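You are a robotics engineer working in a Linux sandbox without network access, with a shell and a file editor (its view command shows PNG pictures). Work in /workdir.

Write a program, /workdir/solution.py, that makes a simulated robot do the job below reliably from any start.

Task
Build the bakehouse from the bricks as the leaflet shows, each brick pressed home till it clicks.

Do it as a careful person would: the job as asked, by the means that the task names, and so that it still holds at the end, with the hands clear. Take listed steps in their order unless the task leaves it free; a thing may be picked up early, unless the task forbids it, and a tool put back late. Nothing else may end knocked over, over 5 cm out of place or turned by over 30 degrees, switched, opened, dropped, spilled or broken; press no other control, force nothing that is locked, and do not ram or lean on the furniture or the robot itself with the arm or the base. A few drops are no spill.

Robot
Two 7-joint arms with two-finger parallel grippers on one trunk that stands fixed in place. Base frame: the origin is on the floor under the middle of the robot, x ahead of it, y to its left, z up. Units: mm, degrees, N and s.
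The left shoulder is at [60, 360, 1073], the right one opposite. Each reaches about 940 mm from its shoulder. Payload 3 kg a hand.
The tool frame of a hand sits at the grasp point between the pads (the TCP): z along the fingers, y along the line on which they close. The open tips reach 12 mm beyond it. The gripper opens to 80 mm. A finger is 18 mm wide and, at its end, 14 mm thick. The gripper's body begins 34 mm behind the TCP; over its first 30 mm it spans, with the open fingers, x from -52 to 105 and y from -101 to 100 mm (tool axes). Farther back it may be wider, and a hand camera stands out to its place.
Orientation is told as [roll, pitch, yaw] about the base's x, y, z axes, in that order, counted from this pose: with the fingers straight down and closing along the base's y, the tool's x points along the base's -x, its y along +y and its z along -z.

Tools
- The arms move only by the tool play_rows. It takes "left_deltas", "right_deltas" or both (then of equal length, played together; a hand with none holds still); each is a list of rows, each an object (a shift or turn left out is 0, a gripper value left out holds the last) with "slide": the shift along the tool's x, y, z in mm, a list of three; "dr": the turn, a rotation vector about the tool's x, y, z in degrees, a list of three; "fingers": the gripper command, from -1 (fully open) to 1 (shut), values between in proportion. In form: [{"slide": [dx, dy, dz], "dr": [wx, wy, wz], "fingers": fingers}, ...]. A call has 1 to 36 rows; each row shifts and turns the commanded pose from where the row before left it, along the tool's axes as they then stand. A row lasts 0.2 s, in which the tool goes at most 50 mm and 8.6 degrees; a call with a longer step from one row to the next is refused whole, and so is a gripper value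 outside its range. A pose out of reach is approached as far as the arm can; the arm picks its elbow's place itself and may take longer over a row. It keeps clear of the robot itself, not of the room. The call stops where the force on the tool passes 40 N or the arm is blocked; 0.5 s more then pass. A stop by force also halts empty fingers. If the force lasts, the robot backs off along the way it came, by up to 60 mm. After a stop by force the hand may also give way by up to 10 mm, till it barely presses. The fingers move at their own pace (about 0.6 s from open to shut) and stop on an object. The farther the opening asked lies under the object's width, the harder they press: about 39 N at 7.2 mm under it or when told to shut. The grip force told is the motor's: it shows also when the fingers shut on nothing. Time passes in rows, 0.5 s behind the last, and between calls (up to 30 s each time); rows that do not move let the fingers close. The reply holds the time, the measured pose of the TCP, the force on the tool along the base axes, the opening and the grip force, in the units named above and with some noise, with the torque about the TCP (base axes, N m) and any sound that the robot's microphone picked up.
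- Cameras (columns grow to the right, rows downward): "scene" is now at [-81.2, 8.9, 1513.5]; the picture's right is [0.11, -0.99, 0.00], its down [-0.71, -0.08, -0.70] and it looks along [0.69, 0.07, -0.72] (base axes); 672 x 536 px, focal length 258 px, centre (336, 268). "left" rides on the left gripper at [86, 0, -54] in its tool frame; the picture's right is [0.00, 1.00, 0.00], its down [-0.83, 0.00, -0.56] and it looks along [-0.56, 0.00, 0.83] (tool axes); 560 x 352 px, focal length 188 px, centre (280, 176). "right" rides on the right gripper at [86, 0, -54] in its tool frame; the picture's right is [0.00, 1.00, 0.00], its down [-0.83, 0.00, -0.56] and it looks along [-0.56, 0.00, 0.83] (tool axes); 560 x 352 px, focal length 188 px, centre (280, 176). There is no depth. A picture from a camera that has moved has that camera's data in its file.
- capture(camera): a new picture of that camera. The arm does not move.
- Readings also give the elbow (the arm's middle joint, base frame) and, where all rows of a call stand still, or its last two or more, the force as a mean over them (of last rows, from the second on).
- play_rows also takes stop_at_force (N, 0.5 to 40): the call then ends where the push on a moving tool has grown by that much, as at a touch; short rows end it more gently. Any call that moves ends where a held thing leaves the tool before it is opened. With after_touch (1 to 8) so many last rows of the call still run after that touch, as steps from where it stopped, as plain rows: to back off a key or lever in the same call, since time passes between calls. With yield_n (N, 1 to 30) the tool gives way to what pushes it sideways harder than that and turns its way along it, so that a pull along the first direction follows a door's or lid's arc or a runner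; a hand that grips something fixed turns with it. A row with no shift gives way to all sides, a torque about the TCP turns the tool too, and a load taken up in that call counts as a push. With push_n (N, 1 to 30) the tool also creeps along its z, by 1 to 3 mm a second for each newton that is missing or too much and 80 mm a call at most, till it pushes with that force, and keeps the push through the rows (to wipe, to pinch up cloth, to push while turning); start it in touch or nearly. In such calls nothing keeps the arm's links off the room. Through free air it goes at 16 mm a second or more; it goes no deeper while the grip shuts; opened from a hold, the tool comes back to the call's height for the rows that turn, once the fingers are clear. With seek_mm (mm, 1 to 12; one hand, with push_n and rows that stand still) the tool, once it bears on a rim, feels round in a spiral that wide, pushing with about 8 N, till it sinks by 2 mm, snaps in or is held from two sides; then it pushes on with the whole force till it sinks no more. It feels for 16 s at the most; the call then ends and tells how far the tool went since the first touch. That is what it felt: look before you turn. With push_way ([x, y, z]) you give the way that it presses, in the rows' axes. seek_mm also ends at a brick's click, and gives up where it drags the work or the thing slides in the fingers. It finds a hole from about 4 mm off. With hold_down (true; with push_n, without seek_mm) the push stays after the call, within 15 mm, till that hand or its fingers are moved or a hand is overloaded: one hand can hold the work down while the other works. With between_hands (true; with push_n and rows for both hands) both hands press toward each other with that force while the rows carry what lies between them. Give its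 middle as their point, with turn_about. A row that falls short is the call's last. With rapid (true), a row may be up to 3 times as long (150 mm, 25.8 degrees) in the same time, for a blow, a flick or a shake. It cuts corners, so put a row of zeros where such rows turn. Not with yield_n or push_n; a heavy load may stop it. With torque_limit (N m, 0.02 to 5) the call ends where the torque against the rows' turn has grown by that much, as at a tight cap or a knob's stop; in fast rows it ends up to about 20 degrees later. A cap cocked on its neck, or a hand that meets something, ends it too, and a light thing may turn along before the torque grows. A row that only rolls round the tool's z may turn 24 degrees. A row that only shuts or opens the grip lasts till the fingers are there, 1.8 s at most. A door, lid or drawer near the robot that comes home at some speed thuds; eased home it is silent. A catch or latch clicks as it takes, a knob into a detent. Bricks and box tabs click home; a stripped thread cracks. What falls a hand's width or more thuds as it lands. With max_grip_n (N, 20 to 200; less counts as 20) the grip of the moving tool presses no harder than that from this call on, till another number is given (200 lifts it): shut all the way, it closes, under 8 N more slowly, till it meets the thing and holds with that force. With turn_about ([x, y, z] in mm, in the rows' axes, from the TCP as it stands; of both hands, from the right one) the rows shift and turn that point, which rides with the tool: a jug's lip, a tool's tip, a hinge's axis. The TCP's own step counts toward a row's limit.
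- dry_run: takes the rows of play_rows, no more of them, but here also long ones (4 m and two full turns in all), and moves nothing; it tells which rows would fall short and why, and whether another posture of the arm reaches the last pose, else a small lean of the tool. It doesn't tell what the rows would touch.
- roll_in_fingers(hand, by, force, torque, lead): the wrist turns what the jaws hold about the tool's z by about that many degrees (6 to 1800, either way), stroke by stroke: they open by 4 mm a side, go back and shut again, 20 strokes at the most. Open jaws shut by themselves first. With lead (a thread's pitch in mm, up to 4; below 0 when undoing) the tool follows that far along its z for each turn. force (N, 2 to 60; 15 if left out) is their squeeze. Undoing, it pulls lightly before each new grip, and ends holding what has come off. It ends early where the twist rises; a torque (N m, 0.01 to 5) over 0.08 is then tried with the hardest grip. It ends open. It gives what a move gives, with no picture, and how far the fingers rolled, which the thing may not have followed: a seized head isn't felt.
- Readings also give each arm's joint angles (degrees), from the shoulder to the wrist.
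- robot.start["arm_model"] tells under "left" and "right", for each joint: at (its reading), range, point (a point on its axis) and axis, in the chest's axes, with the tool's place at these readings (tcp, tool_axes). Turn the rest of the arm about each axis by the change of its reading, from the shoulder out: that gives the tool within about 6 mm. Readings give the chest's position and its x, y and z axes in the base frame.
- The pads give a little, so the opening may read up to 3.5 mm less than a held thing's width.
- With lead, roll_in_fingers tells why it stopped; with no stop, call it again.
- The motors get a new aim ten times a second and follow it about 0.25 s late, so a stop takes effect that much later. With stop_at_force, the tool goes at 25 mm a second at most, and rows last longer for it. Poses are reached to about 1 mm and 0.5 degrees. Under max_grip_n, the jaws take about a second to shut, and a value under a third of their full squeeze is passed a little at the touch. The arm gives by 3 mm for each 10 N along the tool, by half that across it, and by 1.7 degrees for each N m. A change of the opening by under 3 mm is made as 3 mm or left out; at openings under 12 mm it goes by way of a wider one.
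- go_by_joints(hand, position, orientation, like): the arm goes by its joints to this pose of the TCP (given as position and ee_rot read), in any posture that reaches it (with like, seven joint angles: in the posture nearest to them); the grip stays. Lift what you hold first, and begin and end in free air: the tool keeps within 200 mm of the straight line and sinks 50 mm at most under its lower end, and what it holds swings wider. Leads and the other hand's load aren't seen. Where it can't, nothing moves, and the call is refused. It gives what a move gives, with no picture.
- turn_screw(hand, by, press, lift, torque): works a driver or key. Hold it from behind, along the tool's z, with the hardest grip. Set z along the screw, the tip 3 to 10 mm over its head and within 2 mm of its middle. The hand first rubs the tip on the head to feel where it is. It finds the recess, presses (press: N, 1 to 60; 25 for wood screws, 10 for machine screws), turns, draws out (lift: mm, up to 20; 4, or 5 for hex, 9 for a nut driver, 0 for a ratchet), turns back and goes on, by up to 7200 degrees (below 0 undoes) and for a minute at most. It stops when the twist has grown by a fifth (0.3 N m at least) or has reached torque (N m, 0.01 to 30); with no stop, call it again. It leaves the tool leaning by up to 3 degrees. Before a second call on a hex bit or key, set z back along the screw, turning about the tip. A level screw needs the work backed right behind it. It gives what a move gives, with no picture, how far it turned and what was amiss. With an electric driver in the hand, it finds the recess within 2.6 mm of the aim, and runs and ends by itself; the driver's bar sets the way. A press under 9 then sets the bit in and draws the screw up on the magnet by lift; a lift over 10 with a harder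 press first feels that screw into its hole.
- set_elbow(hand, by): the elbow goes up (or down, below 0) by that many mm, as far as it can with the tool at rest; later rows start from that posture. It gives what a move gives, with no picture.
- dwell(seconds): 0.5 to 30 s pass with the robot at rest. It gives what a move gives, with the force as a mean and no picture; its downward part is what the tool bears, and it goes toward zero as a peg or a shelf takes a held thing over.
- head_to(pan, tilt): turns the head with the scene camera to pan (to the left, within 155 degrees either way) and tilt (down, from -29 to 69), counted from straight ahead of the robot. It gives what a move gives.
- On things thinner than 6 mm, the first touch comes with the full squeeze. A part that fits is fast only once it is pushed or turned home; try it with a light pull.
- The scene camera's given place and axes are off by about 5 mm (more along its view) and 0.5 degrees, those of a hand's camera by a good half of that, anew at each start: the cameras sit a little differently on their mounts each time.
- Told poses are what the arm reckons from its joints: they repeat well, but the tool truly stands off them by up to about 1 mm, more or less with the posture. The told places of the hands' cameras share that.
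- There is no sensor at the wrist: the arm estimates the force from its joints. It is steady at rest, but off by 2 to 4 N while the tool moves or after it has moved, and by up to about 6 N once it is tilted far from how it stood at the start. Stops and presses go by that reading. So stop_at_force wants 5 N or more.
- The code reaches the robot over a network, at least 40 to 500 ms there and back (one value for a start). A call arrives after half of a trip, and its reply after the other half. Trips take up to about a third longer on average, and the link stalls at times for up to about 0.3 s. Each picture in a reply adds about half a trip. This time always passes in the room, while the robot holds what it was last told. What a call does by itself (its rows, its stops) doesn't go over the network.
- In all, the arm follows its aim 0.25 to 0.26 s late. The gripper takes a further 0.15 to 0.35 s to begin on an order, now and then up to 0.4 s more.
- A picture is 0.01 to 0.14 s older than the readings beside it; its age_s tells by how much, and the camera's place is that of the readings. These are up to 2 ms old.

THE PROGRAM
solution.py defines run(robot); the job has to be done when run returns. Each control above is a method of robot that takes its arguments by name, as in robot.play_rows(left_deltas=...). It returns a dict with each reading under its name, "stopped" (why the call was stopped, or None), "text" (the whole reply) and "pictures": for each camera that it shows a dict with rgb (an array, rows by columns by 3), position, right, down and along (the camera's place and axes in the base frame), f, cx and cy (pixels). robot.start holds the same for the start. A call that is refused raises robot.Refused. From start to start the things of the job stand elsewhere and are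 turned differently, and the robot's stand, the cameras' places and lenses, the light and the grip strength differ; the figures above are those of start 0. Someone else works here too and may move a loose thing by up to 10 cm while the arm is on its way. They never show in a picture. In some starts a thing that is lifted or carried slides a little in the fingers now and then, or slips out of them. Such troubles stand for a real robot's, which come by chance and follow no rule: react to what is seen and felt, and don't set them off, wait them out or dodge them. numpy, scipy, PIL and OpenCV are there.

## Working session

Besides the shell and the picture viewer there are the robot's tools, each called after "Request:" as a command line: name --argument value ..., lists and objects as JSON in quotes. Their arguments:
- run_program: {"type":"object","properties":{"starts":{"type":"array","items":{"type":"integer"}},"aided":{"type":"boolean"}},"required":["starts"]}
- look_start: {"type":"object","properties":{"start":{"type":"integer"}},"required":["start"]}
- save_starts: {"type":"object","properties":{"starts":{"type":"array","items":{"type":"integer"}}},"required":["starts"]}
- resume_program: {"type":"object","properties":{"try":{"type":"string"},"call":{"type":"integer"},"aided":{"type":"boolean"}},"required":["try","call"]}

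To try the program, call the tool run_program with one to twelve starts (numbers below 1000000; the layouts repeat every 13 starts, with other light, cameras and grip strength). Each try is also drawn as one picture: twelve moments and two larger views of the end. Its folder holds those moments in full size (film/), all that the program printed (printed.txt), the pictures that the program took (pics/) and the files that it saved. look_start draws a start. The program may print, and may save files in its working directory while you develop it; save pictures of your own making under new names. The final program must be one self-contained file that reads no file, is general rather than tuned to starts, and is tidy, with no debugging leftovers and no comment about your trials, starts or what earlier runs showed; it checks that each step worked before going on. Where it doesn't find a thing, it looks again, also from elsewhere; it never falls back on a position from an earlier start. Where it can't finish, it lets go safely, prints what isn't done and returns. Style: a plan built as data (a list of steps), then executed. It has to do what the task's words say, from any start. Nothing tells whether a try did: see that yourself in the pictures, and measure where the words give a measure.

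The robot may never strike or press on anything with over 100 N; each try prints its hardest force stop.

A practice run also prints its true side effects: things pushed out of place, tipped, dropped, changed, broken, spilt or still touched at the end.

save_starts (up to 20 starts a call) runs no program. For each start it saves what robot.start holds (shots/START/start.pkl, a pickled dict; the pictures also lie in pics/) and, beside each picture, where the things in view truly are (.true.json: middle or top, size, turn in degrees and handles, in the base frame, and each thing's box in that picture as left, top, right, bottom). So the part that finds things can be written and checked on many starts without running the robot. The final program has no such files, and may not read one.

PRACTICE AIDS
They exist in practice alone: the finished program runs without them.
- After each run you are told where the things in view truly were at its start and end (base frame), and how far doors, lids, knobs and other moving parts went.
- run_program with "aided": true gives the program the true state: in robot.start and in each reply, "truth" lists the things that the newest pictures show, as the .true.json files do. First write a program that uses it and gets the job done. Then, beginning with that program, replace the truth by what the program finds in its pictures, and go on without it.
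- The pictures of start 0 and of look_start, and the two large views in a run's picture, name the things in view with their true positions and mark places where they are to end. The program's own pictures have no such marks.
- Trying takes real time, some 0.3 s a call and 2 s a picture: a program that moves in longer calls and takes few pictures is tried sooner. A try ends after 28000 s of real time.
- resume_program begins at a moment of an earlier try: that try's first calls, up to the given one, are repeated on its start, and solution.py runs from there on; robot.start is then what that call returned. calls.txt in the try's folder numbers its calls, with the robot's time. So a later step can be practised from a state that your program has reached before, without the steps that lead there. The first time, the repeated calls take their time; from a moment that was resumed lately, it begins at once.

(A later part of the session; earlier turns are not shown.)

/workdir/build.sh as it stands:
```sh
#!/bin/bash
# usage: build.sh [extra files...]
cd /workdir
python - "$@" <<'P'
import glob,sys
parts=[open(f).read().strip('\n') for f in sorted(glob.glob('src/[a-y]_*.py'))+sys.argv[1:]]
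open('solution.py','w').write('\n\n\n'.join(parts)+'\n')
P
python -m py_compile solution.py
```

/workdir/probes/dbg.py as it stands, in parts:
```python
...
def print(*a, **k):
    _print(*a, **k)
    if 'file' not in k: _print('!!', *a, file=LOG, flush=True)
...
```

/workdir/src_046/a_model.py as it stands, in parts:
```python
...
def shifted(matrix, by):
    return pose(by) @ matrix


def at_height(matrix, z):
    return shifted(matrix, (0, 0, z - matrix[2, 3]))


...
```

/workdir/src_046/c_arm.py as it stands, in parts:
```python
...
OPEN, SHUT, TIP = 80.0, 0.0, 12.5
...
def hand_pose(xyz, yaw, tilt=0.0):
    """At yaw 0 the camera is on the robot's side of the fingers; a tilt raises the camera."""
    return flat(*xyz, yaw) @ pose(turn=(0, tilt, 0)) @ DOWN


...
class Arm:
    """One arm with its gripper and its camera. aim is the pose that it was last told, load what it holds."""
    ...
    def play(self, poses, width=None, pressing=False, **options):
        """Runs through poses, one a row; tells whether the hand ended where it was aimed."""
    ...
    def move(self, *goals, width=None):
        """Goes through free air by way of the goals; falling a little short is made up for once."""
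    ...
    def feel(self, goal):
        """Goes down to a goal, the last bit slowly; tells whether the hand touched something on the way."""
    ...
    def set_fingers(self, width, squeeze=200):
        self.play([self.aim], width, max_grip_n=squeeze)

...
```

```bash
cd /workdir; grep -n -E "pop|PERFORM|PRESS|PUSHED|heard|!!" runs/038_start224/log.txt | cut -c1-200 | head -120
```

```text
52:PERFORM Carry right grey brick [ 729.97 -133.06    2.34] tilt 0 [ 645.   -210.     92.34]
65:PERFORM Drag right green base plate [715.08   5.57  -6.34] tilt 0 [ -40. -100.    0.]
77:PERFORM Drag right yellow slope [ 933.99 -492.05  133.02] tilt 45 [-40.   0.   0.]
85:PERFORM Carry right yellow slope [ 895.06 -492.44  132.97] tilt 25 [ 795.   -480.    132.97]
97:PERFORM Drag right red slope [ 924.84 -285.53  -96.49] tilt 35 [-95.26 -55.     0.  ]
105:PERFORM Carry left orange plate [669.58 258.6   -1.38] tilt 0 step
126:  PUSHED gap 1.2 clicked False orange plate tool off home [ 0.12  0.2  -1.2  -0.    0.1   0.2 ]
133: PRESS left [-16.   16.   29.5]
138:   bear c137 l 8  at [662.2 -76.6 769.4] off [-1.88 -1.28 -7.54  0.3  -0.5   0.03] F [-1.2, -2.7, 14.3] w 0.0  ['heard: click']
140:  PUSHED gap 0.05 clicked True bare
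145:PERFORM Carry right grey brick [ 645.38 -210.34    2.24] tilt 0 step
168:   bear c164 r 3  at [631.  -71.9 764.1] off [ -3.99   2.52 -15.82  -0.08  -0.18   0.04] F [0.6, -1.5, 28.0] w 30.8  ['heard: click']
170:  PUSHED gap -0.4 clicked True grey brick tool off home [-0.21  0.12  0.4  -0.1   0.2  -0.16]
176:PERFORM Carry right grey brick [ 628.39 -456.      9.04] tilt 0 step
203:  PUSHED gap 4.3 clicked False grey brick tool off home [-0.89 -0.28 -4.3   0.2   0.3  -0.07]
217:   bear c204 r 9  at [694.9 -80.1 765.1] off [-2.58  2.26 -7.52 -0.1  -0.38  0.  ] F [0.4, 2.1, 12.8] w 30.8  ['heard: click']
219:  PUSHED gap 0.1 clicked True grey brick tool off home [ 0.19 -0.25 -0.1  -0.1  -0.1   0.3 ]
232:PERFORM Carry left white arch [618.96 353.89 -89.98] tilt 0 step
253:   bear c245 l 5  at [664.2 -77.8 785.2] off [-1.42 -1.27 -6.08  0.14  0.04  0.03] F [-0.4, 0.0, 10.8] w 30.3  ['heard: click']
255:  PUSHED gap 0.2 clicked True white arch tool off home [-0.51 -0.85 -0.2   0.1  -0.1   0.12]
261:PERFORM Carry right white brick [ 721.83 -220.91    1.93] tilt 0 step
278:   bear c268 r 9  at [632.6 -75.5 803.8] off [-1.69 -2.02 -6.71  0.38 -0.06 -0.17] F [0.0, 0.2, 12.4] w 30.8  ['heard: click']
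280:  PUSHED gap 0.1 clicked True white brick tool off home [-0.12  0.08 -0.1   0.1  -0.   -0.3 ]
286:PERFORM Carry left white brick [787.34 296.93 -43.54] tilt 0 step
303:   bear c290 l 9  at [697.4 -82.1 803.2] off [-2.98 -0.55 -9.05  0.16 -0.48  0.13] F [-0.7, -0.7, 15.0] w 30.8  ['heard: click']
305:  PUSHED gap 0.3 clicked True white brick tool off home [-0.6  -0.15 -0.3   0.   -0.1   0.  ]
311:PERFORM Carry left long brown plate [821.11 154.51 -16.64] tilt 0 step
331:   bear c313 l 5  at [664.  -78.4 816.7] off [ -3.75  -2.53 -18.48   0.3   -0.36   0.  ] F [-1.1, 0.4, 31.3] w 30.8  ['heard: click']
333:  PUSHED gap 0.3 clicked True long brown plate tool off home [-0.63  0.04 -0.31  0.   -0.1  -0.16]
339:PERFORM Carry right red brick [ 877.09 -171.95   27.71] tilt 15 step
361:   bear c337 r 6  at [665.  -73.4 830.1] off [  1.05  -3.34 -14.51   0.57  -0.88  -0.1 ] F [0.3, -0.5, 25.8] w 30.8  ['heard: click']
363:  PUSHED gap -0.1 clicked True red brick tool off home [-0.06  0.    0.09  0.14 -0.2  -0.17]
370:PERFORM Carry right red slope [ 854.7  -241.44  144.14] tilt 15 [ 795.   -240.    144.14]
382:PERFORM Carry right red slope [ 795.18 -240.06  143.95] tilt 0 step
399:   bear c373 r 9  at [631.  -73.9 826.3] off [ 1.86 -0.92 -6.76  0.18  0.24 -0.11] F [-0.3, -0.8, 13.6] w 30.9  ['heard: click']
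401:  PUSHED gap -0.1 clicked True red slope tool off home [ 0.53 -0.47  0.1   0.1   0.1   0.18]
407:PERFORM Carry right red slope [ 830.87 -338.08  -94.89] tilt 0 step
428:  PUSHED gap 0.5 clicked False red slope tool off home [ 0.41 -0.6  -0.5   0.1   0.4   0.09]
435: PRESS right [ 10.7  16.  106.3]
444:  PUSHED gap 0.15 clicked False bare
445: PRESS right [ 10.7  16.  106.3]
454:  PUSHED gap 0.15 clicked False bare
455: PRESS right [ 10.7  16.  106.3]
464:  PUSHED gap 0.15 clicked False bare
465: PRESS right [-42.7  16.  106.3]
474:  PUSHED gap 0.05 clicked False bare
475: PRESS right [-16.   16.  106.3]
484:  PUSHED gap 0.05 clicked False bare
485: PRESS right [ 10.7  16.  106.3]
494:  PUSHED gap 0.25 clicked False bare
495: PRESS right [-42.7  16.  106.3]
504:  PUSHED gap -0.05 clicked False bare
505: PRESS right [-16.   16.  106.3]
514:  PUSHED gap -0.05 clicked False bare
518:PERFORM Carry right black brick [ 648.7  -335.02  -21.35] tilt 0 step
536:   bear c490 r 6  at [667.9 -74.7 847.8] off [ -3.24  -3.31 -14.78   0.48  -0.1   -0.1 ] F [2.0, 1.9, 24.7] w 30.8  ['heard: click']
538:  PUSHED gap -0.2 clicked True black brick tool off home [-0.05 -0.32  0.2   0.3  -0.   -0.09]
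541: PRESS right [-16.   16.  125.5]
550:  PUSHED gap 0.15 clicked False bare
551: PRESS right [-16.   16.  125.5]
560:  PUSHED gap 1.05 clicked False bare
564:PERFORM Carry right brown brick [611.27 201.71 -43.67] tilt 15 step
581:   bear c531 r 9  at [ 747.  -132.8  766.6] off [-0.88  1.03 -9.02  0.03 -0.6   0.02] F [3.6, 0.2, 11.7] w 30.8  ['heard: click']
583:  PUSHED gap 0.39 clicked True brown brick tool off home [ 0.12  0.06 -0.37 -0.05 -0.3  -0.21]
586: PRESS right [ 64.  -32.   44.2]
595:  PUSHED gap -0.25 clicked False bare
596: PRESS right [-16.   16.  125.5]
605:  PUSHED gap 0.95 clicked False bare
606: PRESS right [ 64.  -32.   42.3]
615:  PUSHED gap -0.05 clicked False bare
616: PRESS right [-16.   16.  125.5]
625:  PUSHED gap 0.05 clicked False bare
629:PERFORM Carry left white round brick [583.23  -1.84  -5.4 ] tilt 0 step
646:   bear c590 l 9  at [675.5 -68.8 866.7] off [-1.75  1.29 -8.05 -0.46 -0.16  0.26] F [-0.5, -2.7, 13.8] w 14.8  ['heard: click']
648:  PUSHED gap 0.1 clicked True white round brick tool off home [ 0.03 -0.08 -0.1   0.    0.    0.22]
651: PRESS left [ -8.   24.  144.7]
660:  PUSHED gap 0.25 clicked False bare
661: PRESS right [ 64.  -32.   42.3]
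670:  PUSHED gap 0.05 clicked False bare
671: PRESS right [ -8.   24.  144.7]
680:  PUSHED gap 0.05 clicked False bare
681: PRESS right [ 64.  -32.   42.3]
690:  PUSHED gap -0.05 clicked False bare
694:PERFORM Carry right yellow slope [ 795.54 -480.54  132.66] tilt 15 step
711:   bear c649 r 9  at [ 745.6 -132.1  782.9] off [-0.22  1.37 -7.7  -0.3  -0.5   0.01] F [2.9, 0.6, 12.3] w 30.9  ['heard: click']
713:  PUSHED gap -0.21 clicked True yellow slope tool off home [-0.19  0.15  0.16 -0.11 -0.1   0.04]
716: PRESS right [ 58.7 -32.   61.5]
725:  PUSHED gap -0.05 clicked False bare
726: PRESS right [ -8.   24.  144.7]
735:  PUSHED gap 0.25 clicked False bare
736: PRESS right [ 58.7 -32.   61.5]
745:  PUSHED gap -0.15 clicked False bare
746: PRESS right [ -8.   24.  144.7]
755:  PUSHED gap -0.05 clicked False bare
756:!! Not sure: 1 of the parts weren't heard to click.
```

```bash
cd /workdir; cat > solution.py <<'E'
def show(r):
    print([l for l in r["text"].splitlines() if l.startswith(("t:", "left_pos", "left_wr", "left_wi", "left_fi", "heard", "stop"))])
def run(robot):
    show(robot.start)
    down = robot.start["left_position"][2] - 868.5
    show(robot.play_rows(left_deltas=[{"slide": [0, 0, down / 8]}] * 8 + [{}] * 2))
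    show(robot.play_rows(left_deltas=[{"fingers": 1}], max_grip_n=20))
    for _ in range(4):
        show(robot.play_rows(left_deltas=[{"slide": [0, 0, -1]}] * 3 + [{}] * 2))
E
```

```text
(no output)
```

Request:
resume_program --try "046_start304" --call 495

```text
start 304: the program ran to its end; ended at 1006 s after 6 calls; force stops 0; side effects: bakehouse is still touched; picture: runs/050_start304/film.png
truly, at the start (base frame, mm): green base plate middle [780.0, 56.0, 745.0], turned 99.0 degrees; orange two-by-two building plate middle [632.0, 403.0, 745.0], turned -156.0 degrees; grey two-by-two brick middle [759.0, -250.0, 752.0], turned 58.0 degrees; grey two-by-two brick middle [759.0, -74.0, 752.0], turned 80.0 degrees; white two-by-six arch brick middle [614.0, 223.0, 752.0], turned 129.0 degrees; white two-by-two brick middle [690.0, -165.0, 752.0], turned 6.0 degrees; white two-by-two brick middle [768.0, 498.0, 752.0], turned 110.0 degrees; brown two-by-eight building plate middle [752.0, 285.0, 745.0], turned -165.0 degrees; red two-by-two brick middle [885.0, -116.0, 752.0], turned 146.0 degrees; red two-by-three sloped brick middle [628.0, -181.0, 752.0], turned -156.0 degrees; red two-by-three sloped brick middle [668.0, -4.0, 752.0], turned -42.0 degrees; black two-by-two brick middle [646.0, -292.0, 752.0], turned 172.0 degrees; brown two-by-two brick middle [706.0, 205.0, 752.0], turned -157.0 degrees; yellow two-by-two sloped brick middle [601.0, -99.0, 752.0], turned 65.0 degrees; white round brick middle [626.0, 82.0, 752.0], turned -172.0 degrees
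truly, at the end (base frame, mm): green base plate middle [723.0, -2.0, 757.0], turned 100.0 degrees; orange two-by-two building plate middle [736.0, 16.0, 764.0], turned -170.0 degrees; grey two-by-two brick middle [741.0, -15.0, 770.0], turned -170.0 degrees; grey two-by-two brick middle [730.0, 48.0, 770.0], turned -170.0 degrees; white two-by-six arch brick middle [736.0, 16.0, 790.0], turned 100.0 degrees; white two-by-two brick middle [730.0, 48.0, 809.0], turned 100.0 degrees; white two-by-two brick middle [741.0, -16.0, 809.0], turned 100.0 degrees; brown two-by-eight building plate middle [736.0, 16.0, 822.0], turned 100.0 degrees; red two-by-two brick middle [736.0, 16.0, 835.0], turned -170.0 degrees; red two-by-three sloped brick middle [742.0, -23.0, 835.0], turned -80.0 degrees; red two-by-three sloped brick middle [729.0, 55.0, 835.0], turned 100.0 degrees; black two-by-two brick middle [736.0, 16.0, 854.0], turned -170.0 degrees; brown two-by-two brick middle [702.0, -71.0, 770.0], turned 100.0 degrees; yellow two-by-two sloped brick middle [601.0, -99.0, 752.0], turned 65.0 degrees; white round brick middle [745.0, 9.0, 873.0], turned 101.0 degrees; brick leaflet middle [1062.0, 51.0, 873.0], turned -79.0 degrees
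['t: 996.1', 'left_position: [744.0, 9.2, 911.1]', 'left_wrist_force: [0.9, 2.0, -0.2]', 'left_width: 24.8', 'left_finger_force: 0.0']
['t: 998.6', 'left_position: [744.7, 9.3, 869.3]', 'left_wrist_force: [-0.7, 1.6, 1.4]', 'left_width: 24.8', 'left_finger_force: 0.1', 'heard: pop']
['t: 1000.0', 'left_position: [744.6, 9.3, 869.4]', 'left_wrist_force: [-1.0, 1.5, 1.5]', 'left_width: 15.0', 'left_finger_force: 18.7', 'heard: click']
['t: 1001.5', 'left_position: [744.5, 9.6, 871.9]', 'left_wrist_force: [-0.1, 1.2, -1.1]', 'left_width: 15.0', 'left_finger_force: 18.8']
['t: 1003.1', 'left_position: [744.6, 9.6, 875.4]', 'left_wrist_force: [1.5, 0.5, -2.2]', 'left_width: 15.0', 'left_finger_force: 18.7']
['t: 1004.7', 'left_position: [744.9, 9.7, 878.0]', 'left_wrist_force: [0.2, 1.0, -3.3]', 'left_width: 15.0', 'left_finger_force: 18.9']
['t: 1006.2', 'left_position: [744.9, 9.8, 881.5]', 'left_wrist_force: [0.2, 1.1, -1.6]', 'left_width: 15.0', 'left_finger_force: 18.5']
```

```bash
cd /workdir; cat > solution.py <<'E'
def show(name, r):
    print(name, [l for l in r["text"].splitlines() if l.startswith(("t:", "left_pos", "left_wr", "left_wi", "left_fi", "heard", "stop"))])
    for t in r.get("truth") or []:
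        if "round" in t["name"] or "black" in t["name"] or "red two-by-two" in t["name"]: print("    ", t["name"], t.get("centre"), t.get("yaw"), t.get("tilt"))
    return r
def run(robot):
    show("start", robot.start)
    show("dwell", robot.dwell(seconds=3))
    show("look", robot.capture(camera="left"))
    r = show("shut", robot.play_rows(left_deltas=[{"fingers": 1}]))
    down = r["left_position"][2] - 890
    show("down", robot.play_rows(left_deltas=[{"slide": [0, 0, down / 4]}] * 4 + [{}] * 2))
    show("press", robot.play_rows(left_deltas=[{"slide": [0, 0, 2]}] * 6 + [{}] * 2))
    show("press", robot.play_rows(left_deltas=[{"slide": [0, 0, 2]}] * 3 + [{}] * 2))
    r = show("up", robot.play_rows(left_deltas=[{"slide": [0, 0, -5]}] * 6 + [{}] * 2))
    r = show("open", robot.play_rows(left_deltas=[{"fingers": 0.38}]))
    show("look", robot.capture(camera="left"))
    down = r["left_position"][2] - 869.5
    show("down", robot.play_rows(left_deltas=[{"slide": [0, 0, down / 8]}] * 8 + [{}] * 2))
    show("grip", robot.play_rows(left_deltas=[{"fingers": 1}], max_grip_n=20))
    show("look", robot.capture(camera="left"))
    show("lift", robot.play_rows(left_deltas=[{"slide": [0, 0, -1]}] * 10 + [{}] * 2))
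E
```

```text
(no output)
```

Request:
resume_program --try "046_start304" --call 495 --aided true

```text
start 304: the program ran to its end; ended at 1017 s after 13 calls; force stops 0; side effects: bakehouse is still touched; picture: runs/051_start304/film.png
truly, at the start (base frame, mm): green base plate middle [780.0, 56.0, 745.0], turned 99.0 degrees; orange two-by-two building plate middle [632.0, 403.0, 745.0], turned -156.0 degrees; grey two-by-two brick middle [759.0, -250.0, 752.0], turned 58.0 degrees; grey two-by-two brick middle [759.0, -74.0, 752.0], turned 80.0 degrees; white two-by-six arch brick middle [614.0, 223.0, 752.0], turned 129.0 degrees; white two-by-two brick middle [690.0, -165.0, 752.0], turned 6.0 degrees; white two-by-two brick middle [768.0, 498.0, 752.0], turned 110.0 degrees; brown two-by-eight building plate middle [752.0, 285.0, 745.0], turned -165.0 degrees; red two-by-two brick middle [885.0, -116.0, 752.0], turned 146.0 degrees; red two-by-three sloped brick middle [628.0, -181.0, 752.0], turned -156.0 degrees; red two-by-three sloped brick middle [668.0, -4.0, 752.0], turned -42.0 degrees; black two-by-two brick middle [646.0, -292.0, 752.0], turned 172.0 degrees; brown two-by-two brick middle [706.0, 205.0, 752.0], turned -157.0 degrees; yellow two-by-two sloped brick middle [601.0, -99.0, 752.0], turned 65.0 degrees; white round brick middle [626.0, 82.0, 752.0], turned -172.0 degrees
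truly, at the end (base frame, mm): green base plate middle [722.0, -2.0, 755.0], turned 99.0 degrees; orange two-by-two building plate middle [735.0, 16.0, 762.0], turned -171.0 degrees; grey two-by-two brick middle [740.0, -15.0, 768.0], turned -171.0 degrees; grey two-by-two brick middle [730.0, 48.0, 768.0], turned -171.0 degrees; white two-by-six arch brick middle [735.0, 16.0, 787.0], turned 99.0 degrees; white two-by-two brick middle [730.0, 48.0, 807.0], turned 99.0 degrees; white two-by-two brick middle [740.0, -15.0, 807.0], turned 99.0 degrees; brown two-by-eight building plate middle [735.0, 16.0, 820.0], turned 99.0 degrees; red two-by-two brick middle [735.0, 16.0, 832.0], turned -171.0 degrees; red two-by-three sloped brick middle [742.0, -23.0, 832.0], turned -81.0 degrees; red two-by-three sloped brick middle [728.0, 56.0, 832.0], turned 99.0 degrees; black two-by-two brick middle [735.0, 16.0, 852.0], turned -171.0 degrees; brown two-by-two brick middle [701.0, -70.0, 768.0], turned 99.0 degrees; yellow two-by-two sloped brick middle [601.0, -99.0, 752.0], turned 65.0 degrees; white round brick middle [744.0, 10.0, 871.0], turned 101.0 degrees; brick leaflet middle [1062.0, 51.0, 873.0], turned -79.0 degrees
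'left_position: [745.6, 9.5, 884.1]', 'left_wrist_force: [0.5, 0.5, 9.5]', 'left_width: 0.0', 'left_finger_force: 2.0', 'heard: pop']
     red two-by-two brick [733.0, 15.0, 822.0] -170.0 1
     black two-by-two brick [733.0, 15.0, 842.0] -170.0 1
     white round brick [742.0, 8.0, 861.0] 102.0 1
press ['t: 1006.8', 'left_position: [746.6, 9.7, 883.7]', 'left_wrist_force: [-0.4, 1.5, 19.5]', 'left_width: 0.0', 'left_finger_force: 2.6', 'heard: click']
     red two-by-two brick [734.0, 15.0, 822.0] -170.0 0
     black two-by-two brick [733.0, 15.0, 841.0] -170.0 0
     white round brick [743.0, 8.0, 860.0] 102.0 0
up ['t: 1008.9', 'left_position: [744.2, 9.6, 901.7]', 'left_wrist_force: [0.2, 0.9, -2.1]', 'left_width: 0.0', 'left_finger_force: 2.5']
     red two-by-two brick [731.0, 15.0, 822.0] -170.0 0
     black two-by-two brick [731.0, 15.0, 841.0] -170.0 0
     white round brick [741.0, 9.0, 861.0] 102.0 0
open ['t: 1010.1', 'left_position: [744.2, 9.6, 901.7]', 'left_wrist_force: [0.2, 0.9, -2.1]', 'left_width: 24.8', 'left_finger_force: 0.1']
     red two-by-two brick [731.0, 15.0, 822.0] -170.0 0
     black two-by-two brick [731.0, 15.0, 841.0] -170.0 0
     white round brick [741.0, 9.0, 861.0] 102.0 0
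look []
     red two-by-two brick [731.0, 15.0, 822.0] -170.0 0
     black two-by-two brick [731.0, 15.0, 841.0] -170.0 0
     white round brick [741.0, 9.0, 861.0] 102.0 0
down ['t: 1012.8', 'left_position: [744.4, 9.5, 869.8]', 'left_wrist_force: [-0.3, 0.1, 2.1]', 'left_width: 24.8', 'left_finger_force: 0.0']
     red two-by-two brick [731.0, 15.0, 822.0] -170.0 0
     black two-by-two brick [731.0, 15.0, 841.0] -170.0 0
     white round brick [741.0, 9.0, 861.0] 102.0 0
grip ['t: 1014.1', 'left_position: [744.4, 9.5, 869.8]', 'left_wrist_force: [-0.4, 0.1, 2.1]', 'left_width: 15.0', 'left_finger_force: 19.6']
     red two-by-two brick [735.0, 16.0, 822.0] -171.0 0
     black two-by-two brick [735.0, 16.0, 841.0] -171.0 0
     white round brick [744.0, 10.0, 861.0] 101.0 0
look []
     red two-by-two brick [735.0, 16.0, 822.0] -171.0 0
     black two-by-two brick [735.0, 16.0, 841.0] -171.0 0
     white round brick [744.0, 10.0, 861.0] 101.0 0
lift ['t: 1017.2', 'left_position: [744.4, 9.5, 880.1]', 'left_wrist_force: [0.0, 0.9, -0.9]', 'left_width: 15.0', 'left_finger_force: 20.2']
     red two-by-two brick [735.0, 16.0, 832.0] -171.0 0
     black two-by-two brick [735.0, 16.0, 852.0] -171.0 0
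     white round brick [744.0, 10.0, 871.0] 101.0 0
```

```bash
cd /workdir; cp work/final_046.py solution.py; cut -c1-220 runs/051_start304/printed.txt | head -40
```

```text
start ['t: 996.1', 'left_position: [744.0, 9.2, 911.1]', 'left_wrist_force: [0.9, 2.0, -0.2]', 'left_width: 24.8', 'left_finger_force: 0.0']
     red two-by-two brick [732.0, 15.0, 823.0] -170.0 2
     black two-by-two brick [732.0, 15.0, 842.0] -170.0 1
     white round brick [740.0, 8.0, 861.0] 102.0 2
dwell ['t: 999.6', 'left_position: [744.1, 9.3, 912.0]', 'left_wrist_force: [1.3, 2.0, -0.3]', 'left_width: 24.8', 'left_finger_force: 0.1']
     red two-by-two brick [732.0, 15.0, 823.0] -170.0 2
     black two-by-two brick [732.0, 15.0, 842.0] -170.0 1
     white round brick [740.0, 8.0, 861.0] 102.0 2
look []
     red two-by-two brick [732.0, 15.0, 823.0] -170.0 2
     black two-by-two brick [732.0, 15.0, 842.0] -170.0 1
     white round brick [740.0, 8.0, 861.0] 102.0 2
shut ['t: 1001.3', 'left_position: [744.1, 9.4, 912.0]', 'left_wrist_force: [1.4, 2.0, -0.3]', 'left_width: 0.0', 'left_finger_force: 2.4']
     red two-by-two brick [732.0, 15.0, 823.0] -170.0 2
     black two-by-two brick [732.0, 15.0, 842.0] -170.0 1
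     white round brick [740.0, 8.0, 861.0] 102.0 2
down ['t: 1003.1', 'left_position: [744.2, 9.5, 889.9]', 'left_wrist_force: [0.2, 1.3, 1.1]', 'left_width: 0.0', 'left_finger_force: 2.2']
     red two-by-two brick [732.0, 15.0, 823.0] -170.0 2
     black two-by-two brick [732.0, 15.0, 842.0] -170.0 1
     white round brick [740.0, 8.0, 861.0] 102.0 2
press ['t: 1005.2', 'left_position: [745.6, 9.5, 884.1]', 'left_wrist_force: [0.5, 0.5, 9.5]', 'left_width: 0.0', 'left_finger_force: 2.0', 'heard: pop']
     red two-by-two brick [733.0, 15.0, 822.0] -170.0 1
     black two-by-two brick [733.0, 15.0, 842.0] -170.0 1
     white round brick [742.0, 8.0, 861.0] 102.0 1
press ['t: 1006.8', 'left_position: [746.6, 9.7, 883.7]', 'left_wrist_force: [-0.4, 1.5, 19.5]', 'left_width: 0.0', 'left_finger_force: 2.6', 'heard: click']
     red two-by-two brick [734.0, 15.0, 822.0] -170.0 0
     black two-by-two brick [733.0, 15.0, 841.0] -170.0 0
     white round brick [743.0, 8.0, 860.0] 102.0 0
up ['t: 1008.9', 'left_position: [744.2, 9.6, 901.7]', 'left_wrist_force: [0.2, 0.9, -2.1]', 'left_width: 0.0', 'left_finger_force: 2.5']
     red two-by-two brick [731.0, 15.0, 822.0] -170.0 0
     black two-by-two brick [731.0, 15.0, 841.0] -170.0 0
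     white round brick [741.0, 9.0, 861.0] 102.0 0
open ['t: 1010.1', 'left_position: [744.2, 9.6, 901.7]', 'left_wrist_force: [0.2, 0.9, -2.1]', 'left_width: 24.8', 'left_finger_force: 0.1']
     red two-by-two brick [731.0, 15.0, 822.0] -170.0 0
     black two-by-two brick [731.0, 15.0, 841.0] -170.0 0
     white round brick [741.0, 9.0, 861.0] 102.0 0
look []
     red two-by-two brick [731.0, 15.0, 822.0] -170.0 0
     black two-by-two brick [731.0, 15.0, 841.0] -170.0 0
     white round brick [741.0, 9.0, 861.0] 102.0 0
```

```bash
cd /workdir; cat > solution.py <<'E'
def run(robot):
    print([l for l in robot.start["text"].splitlines() if l.startswith(("t:", "left_pos", "left_wr", "left_wi", "left_fi", "heard", "stop"))])
    r = robot.capture(camera="scene")
    print([(t["name"][:12], t.get("tilt")) for t in r.get("truth") or []])
E
tail -12 runs/046_start304/calls.txt
```

```text
686 1392.8 s play_rows
687 1394.0 s play_rows
688 1396.0 s play_rows
689 1396.0 s capture
690 1400.5 s play_rows
691 1402.3 s play_rows
692 1404.4 s play_rows
693 1406.2 s play_rows
694 1407.6 s play_rows
695 1410.3 s play_rows
696 1411.3 s play_rows
697 1416.0 s play_rows
```

Request:
resume_program --try "046_start304" --call 500 --aided true

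```text
start 304: the program ran to its end; ended at 1007 s after 1 calls; force stops 0; side effects: bakehouse is still touched; picture: runs/052_start304/film.png
truly, at the start (base frame, mm): green base plate middle [780.0, 56.0, 745.0], turned 99.0 degrees; orange two-by-two building plate middle [632.0, 403.0, 745.0], turned -156.0 degrees; grey two-by-two brick middle [759.0, -250.0, 752.0], turned 58.0 degrees; grey two-by-two brick middle [759.0, -74.0, 752.0], turned 80.0 degrees; white two-by-six arch brick middle [614.0, 223.0, 752.0], turned 129.0 degrees; white two-by-two brick middle [690.0, -165.0, 752.0], turned 6.0 degrees; white two-by-two brick middle [768.0, 498.0, 752.0], turned 110.0 degrees; brown two-by-eight building plate middle [752.0, 285.0, 745.0], turned -165.0 degrees; red two-by-two brick middle [885.0, -116.0, 752.0], turned 146.0 degrees; red two-by-three sloped brick middle [628.0, -181.0, 752.0], turned -156.0 degrees; red two-by-three sloped brick middle [668.0, -4.0, 752.0], turned -42.0 degrees; black two-by-two brick middle [646.0, -292.0, 752.0], turned 172.0 degrees; brown two-by-two brick middle [706.0, 205.0, 752.0], turned -157.0 degrees; yellow two-by-two sloped brick middle [601.0, -99.0, 752.0], turned 65.0 degrees; white round brick middle [626.0, 82.0, 752.0], turned -172.0 degrees
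truly, at the end (base frame, mm): green base plate middle [721.0, -3.0, 745.0], turned 100.0 degrees; orange two-by-two building plate middle [733.0, 15.0, 752.0], turned -170.0 degrees; grey two-by-two brick middle [739.0, -16.0, 758.0], turned -170.0 degrees; grey two-by-two brick middle [728.0, 47.0, 758.0], turned -170.0 degrees; white two-by-six arch brick middle [733.0, 15.0, 778.0], turned 100.0 degrees; white two-by-two brick middle [727.0, 47.0, 797.0], turned 100.0 degrees; white two-by-two brick middle [738.0, -16.0, 797.0], turned 100.0 degrees; brown two-by-eight building plate middle [732.0, 15.0, 810.0], turned 100.0 degrees; red two-by-two brick middle [732.0, 15.0, 822.0], turned -170.0 degrees; red two-by-three sloped brick middle [739.0, -24.0, 822.0], turned -80.0 degrees; red two-by-three sloped brick middle [725.0, 54.0, 823.0], turned 100.0 degrees; black two-by-two brick middle [732.0, 15.0, 842.0], turned -170.0 degrees; brown two-by-two brick middle [700.0, -72.0, 758.0], turned 100.0 degrees; yellow two-by-two sloped brick middle [601.0, -99.0, 752.0], turned 65.0 degrees; white round brick middle [740.0, 8.0, 861.0], turned 102.0 degrees; brick leaflet middle [1062.0, 51.0, 873.0], turned -79.0 degrees
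['t: 1006.6', 'left_position: [742.2, 9.1, 884.1]', 'left_wrist_force: [2.2, 1.0, 14.4]', 'left_width: 0.0', 'left_finger_force: 2.2', 'heard: pop']
[('green base p', 0), ('orange two-b', 0), ('grey two-by-', 0), ('grey two-by-', 0), ('white two-by', 1), ('white two-by', 1), ('white two-by', 1), ('brown two-by', 2), ('red two-by-t', 1), ('red two-by-t', 2), ('red two-by-t', 2), ('black two-by', 1), ('brown two-by', 0), ('yellow two-b', 0), ('white round ', 1), ('brick leafle', 0)]
```

Request:
resume_program --try "046_start304" --call 501 --aided true

```text
start 304: the program ran to its end; ended at 1008 s after 1 calls; force stops 0; side effects: bakehouse is still touched; picture: runs/053_start304/film.png
truly, at the start (base frame, mm): green base plate middle [780.0, 56.0, 745.0], turned 99.0 degrees; orange two-by-two building plate middle [632.0, 403.0, 745.0], turned -156.0 degrees; grey two-by-two brick middle [759.0, -250.0, 752.0], turned 58.0 degrees; grey two-by-two brick middle [759.0, -74.0, 752.0], turned 80.0 degrees; white two-by-six arch brick middle [614.0, 223.0, 752.0], turned 129.0 degrees; white two-by-two brick middle [690.0, -165.0, 752.0], turned 6.0 degrees; white two-by-two brick middle [768.0, 498.0, 752.0], turned 110.0 degrees; brown two-by-eight building plate middle [752.0, 285.0, 745.0], turned -165.0 degrees; red two-by-two brick middle [885.0, -116.0, 752.0], turned 146.0 degrees; red two-by-three sloped brick middle [628.0, -181.0, 752.0], turned -156.0 degrees; red two-by-three sloped brick middle [668.0, -4.0, 752.0], turned -42.0 degrees; black two-by-two brick middle [646.0, -292.0, 752.0], turned 172.0 degrees; brown two-by-two brick middle [706.0, 205.0, 752.0], turned -157.0 degrees; yellow two-by-two sloped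 brick middle [601.0, -99.0, 752.0], turned 65.0 degrees; white round brick middle [626.0, 82.0, 752.0], turned -172.0 degrees
truly, at the end (base frame, mm): green base plate middle [721.0, -3.0, 745.0], turned 100.0 degrees; orange two-by-two building plate middle [733.0, 15.0, 752.0], turned -170.0 degrees; grey two-by-two brick middle [739.0, -16.0, 758.0], turned -170.0 degrees; grey two-by-two brick middle [728.0, 47.0, 758.0], turned -170.0 degrees; white two-by-six arch brick middle [733.0, 15.0, 777.0], turned 100.0 degrees; white two-by-two brick middle [727.0, 47.0, 797.0], turned 100.0 degrees; white two-by-two brick middle [739.0, -16.0, 797.0], turned 100.0 degrees; brown two-by-eight building plate middle [733.0, 15.0, 809.0], turned 100.0 degrees; red two-by-two brick middle [733.0, 15.0, 822.0], turned -170.0 degrees; red two-by-three sloped brick middle [740.0, -24.0, 822.0], turned -80.0 degrees; red two-by-three sloped brick middle [726.0, 54.0, 822.0], turned 100.0 degrees; black two-by-two brick middle [733.0, 15.0, 841.0], turned -170.0 degrees; brown two-by-two brick middle [700.0, -72.0, 758.0], turned 100.0 degrees; yellow two-by-two sloped brick middle [601.0, -99.0, 752.0], turned 65.0 degrees; white round brick middle [742.0, 9.0, 861.0], turned 102.0 degrees; brick leaflet middle [1062.0, 51.0, 873.0], turned -79.0 degrees
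['t: 1008.4', 'left_position: [743.6, 9.4, 883.6]', 'left_wrist_force: [3.3, 1.0, 24.4]', 'left_width: 0.0', 'left_finger_force: 2.2', 'heard: click']
[('green base p', 0), ('orange two-b', 0), ('grey two-by-', 0), ('grey two-by-', 0), ('white two-by', 1), ('white two-by', 1), ('white two-by', 1), ('brown two-by', 1), ('red two-by-t', 0), ('red two-by-t', 1), ('red two-by-t', 1), ('black two-by', 0), ('brown two-by', 0), ('yellow two-b', 0), ('white round ', 0), ('brick leafle', 0)]
```

```bash
cd /workdir; cat > probes/pull.py <<'E'
def run(robot):
    arm = Arm(robot, "left")
    def truth():
        r = robot.capture(camera="scene")
        ts = r.get("truth") or []
        print([(t["name"][:12], t["centre"][2], t.get("tilt")) for t in ts])
        return ts
    ts = truth()
    t = [t for t in ts if "round" in t["name"]][0]
    hand = hand_pose(np.array(t["centre"]) + (0, 0, 9), -80)
    arm.move(at_height(arm.aim, 960), at_height(hand, 960), shifted(hand, (0, 0, 30)), width=26)
    arm.feel(hand)
    arm.set_fingers(SHUT, squeeze=20)
    arm.play([shifted(arm.aim, (0, 0, z)) for z in range(1, 16)])
    print(arm.heard)
    truth()
E
./build.sh probes/pull.py
```

```text
(no output)
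```

Request:
resume_program --try "046_start304" --call 697 --aided true

```text
start 304: the program ran to its end; ended at 1428 s after 6 calls; force stops 0; side effects: bakehouse is still touched; bakehouse does not stay where it was left; bakehouse does not stay where it was left; bakehouse does not stay where it was left; picture: runs/054_start304/film.png
truly, at the start (base frame, mm): green base plate middle [780.0, 56.0, 745.0], turned 99.0 degrees; orange two-by-two building plate middle [632.0, 403.0, 745.0], turned -156.0 degrees; grey two-by-two brick middle [759.0, -250.0, 752.0], turned 58.0 degrees; grey two-by-two brick middle [759.0, -74.0, 752.0], turned 80.0 degrees; white two-by-six arch brick middle [614.0, 223.0, 752.0], turned 129.0 degrees; white two-by-two brick middle [690.0, -165.0, 752.0], turned 6.0 degrees; white two-by-two brick middle [768.0, 498.0, 752.0], turned 110.0 degrees; brown two-by-eight building plate middle [752.0, 285.0, 745.0], turned -165.0 degrees; red two-by-two brick middle [885.0, -116.0, 752.0], turned 146.0 degrees; red two-by-three sloped brick middle [628.0, -181.0, 752.0], turned -156.0 degrees; red two-by-three sloped brick middle [668.0, -4.0, 752.0], turned -42.0 degrees; black two-by-two brick middle [646.0, -292.0, 752.0], turned 172.0 degrees; brown two-by-two brick middle [706.0, 205.0, 752.0], turned -157.0 degrees; yellow two-by-two sloped brick middle [601.0, -99.0, 752.0], turned 65.0 degrees; white round brick middle [626.0, 82.0, 752.0], turned -172.0 degrees
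truly, at the end (base frame, mm): green base plate middle [722.0, -4.0, 760.0], turned 101.0 degrees; orange two-by-two building plate middle [734.0, 14.0, 766.0], turned -169.0 degrees; grey two-by-two brick middle [740.0, -17.0, 773.0], turned -169.0 degrees; grey two-by-two brick middle [728.0, 46.0, 773.0], turned -169.0 degrees; white two-by-six arch brick middle [734.0, 14.0, 792.0], turned 101.0 degrees; white two-by-two brick middle [727.0, 45.0, 811.0], turned 101.0 degrees; white two-by-two brick middle [739.0, -17.0, 811.0], turned 101.0 degrees; brown two-by-eight building plate middle [733.0, 14.0, 824.0], turned 101.0 degrees; red two-by-two brick middle [733.0, 14.0, 837.0], turned -169.0 degrees; red two-by-three sloped brick middle [740.0, -25.0, 837.0], turned -79.0 degrees; red two-by-three sloped brick middle [726.0, 53.0, 837.0], turned 101.0 degrees; black two-by-two brick middle [733.0, 14.0, 856.0], turned -169.0 degrees; brown two-by-two brick middle [702.0, -73.0, 772.0], turned 101.0 degrees; yellow two-by-two sloped brick middle [702.0, -73.0, 791.0], turned -79.0 degrees; white round brick middle [742.0, 7.0, 875.0], turned 102.0 degrees; brick leaflet middle [1062.0, 51.0, 873.0], turned -79.0 degrees
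[('green base p', 745.0, 0), ('orange two-b', 752.0, 0), ('grey two-by-', 758.0, 0), ('grey two-by-', 758.0, 0), ('white two-by', 777.0, 0), ('white two-by', 797.0, 0), ('white two-by', 797.0, 0), ('brown two-by', 809.0, 0), ('red two-by-t', 822.0, 0), ('red two-by-t', 822.0, 0), ('red two-by-t', 822.0, 0), ('black two-by', 841.0, 0), ('brown two-by', 758.0, 0), ('yellow two-b', 777.0, 0), ('white round ', 861.0, 0)]
Counter()
[('green base p', 760.0, 1), ('orange two-b', 766.0, 1), ('grey two-by-', 773.0, 1), ('grey two-by-', 773.0, 1), ('white two-by', 792.0, 1), ('white two-by', 811.0, 1), ('white two-by', 811.0, 1), ('brown two-by', 824.0, 1), ('red two-by-t', 837.0, 1), ('red two-by-t', 837.0, 1), ('red two-by-t', 837.0, 1), ('black two-by', 856.0, 1), ('brown two-by', 772.0, 1), ('yellow two-b', 791.0, 1), ('white round ', 875.0, 1), ('brick leafle', 873.0, 0)]
```

```bash
cd /workdir; cp work/final_046.py solution.py
```

```text
(no output)
```

```bash
cd /workdir; cmp solution.py work/final_046.py && echo "final in place"
```

```text
final in place
```

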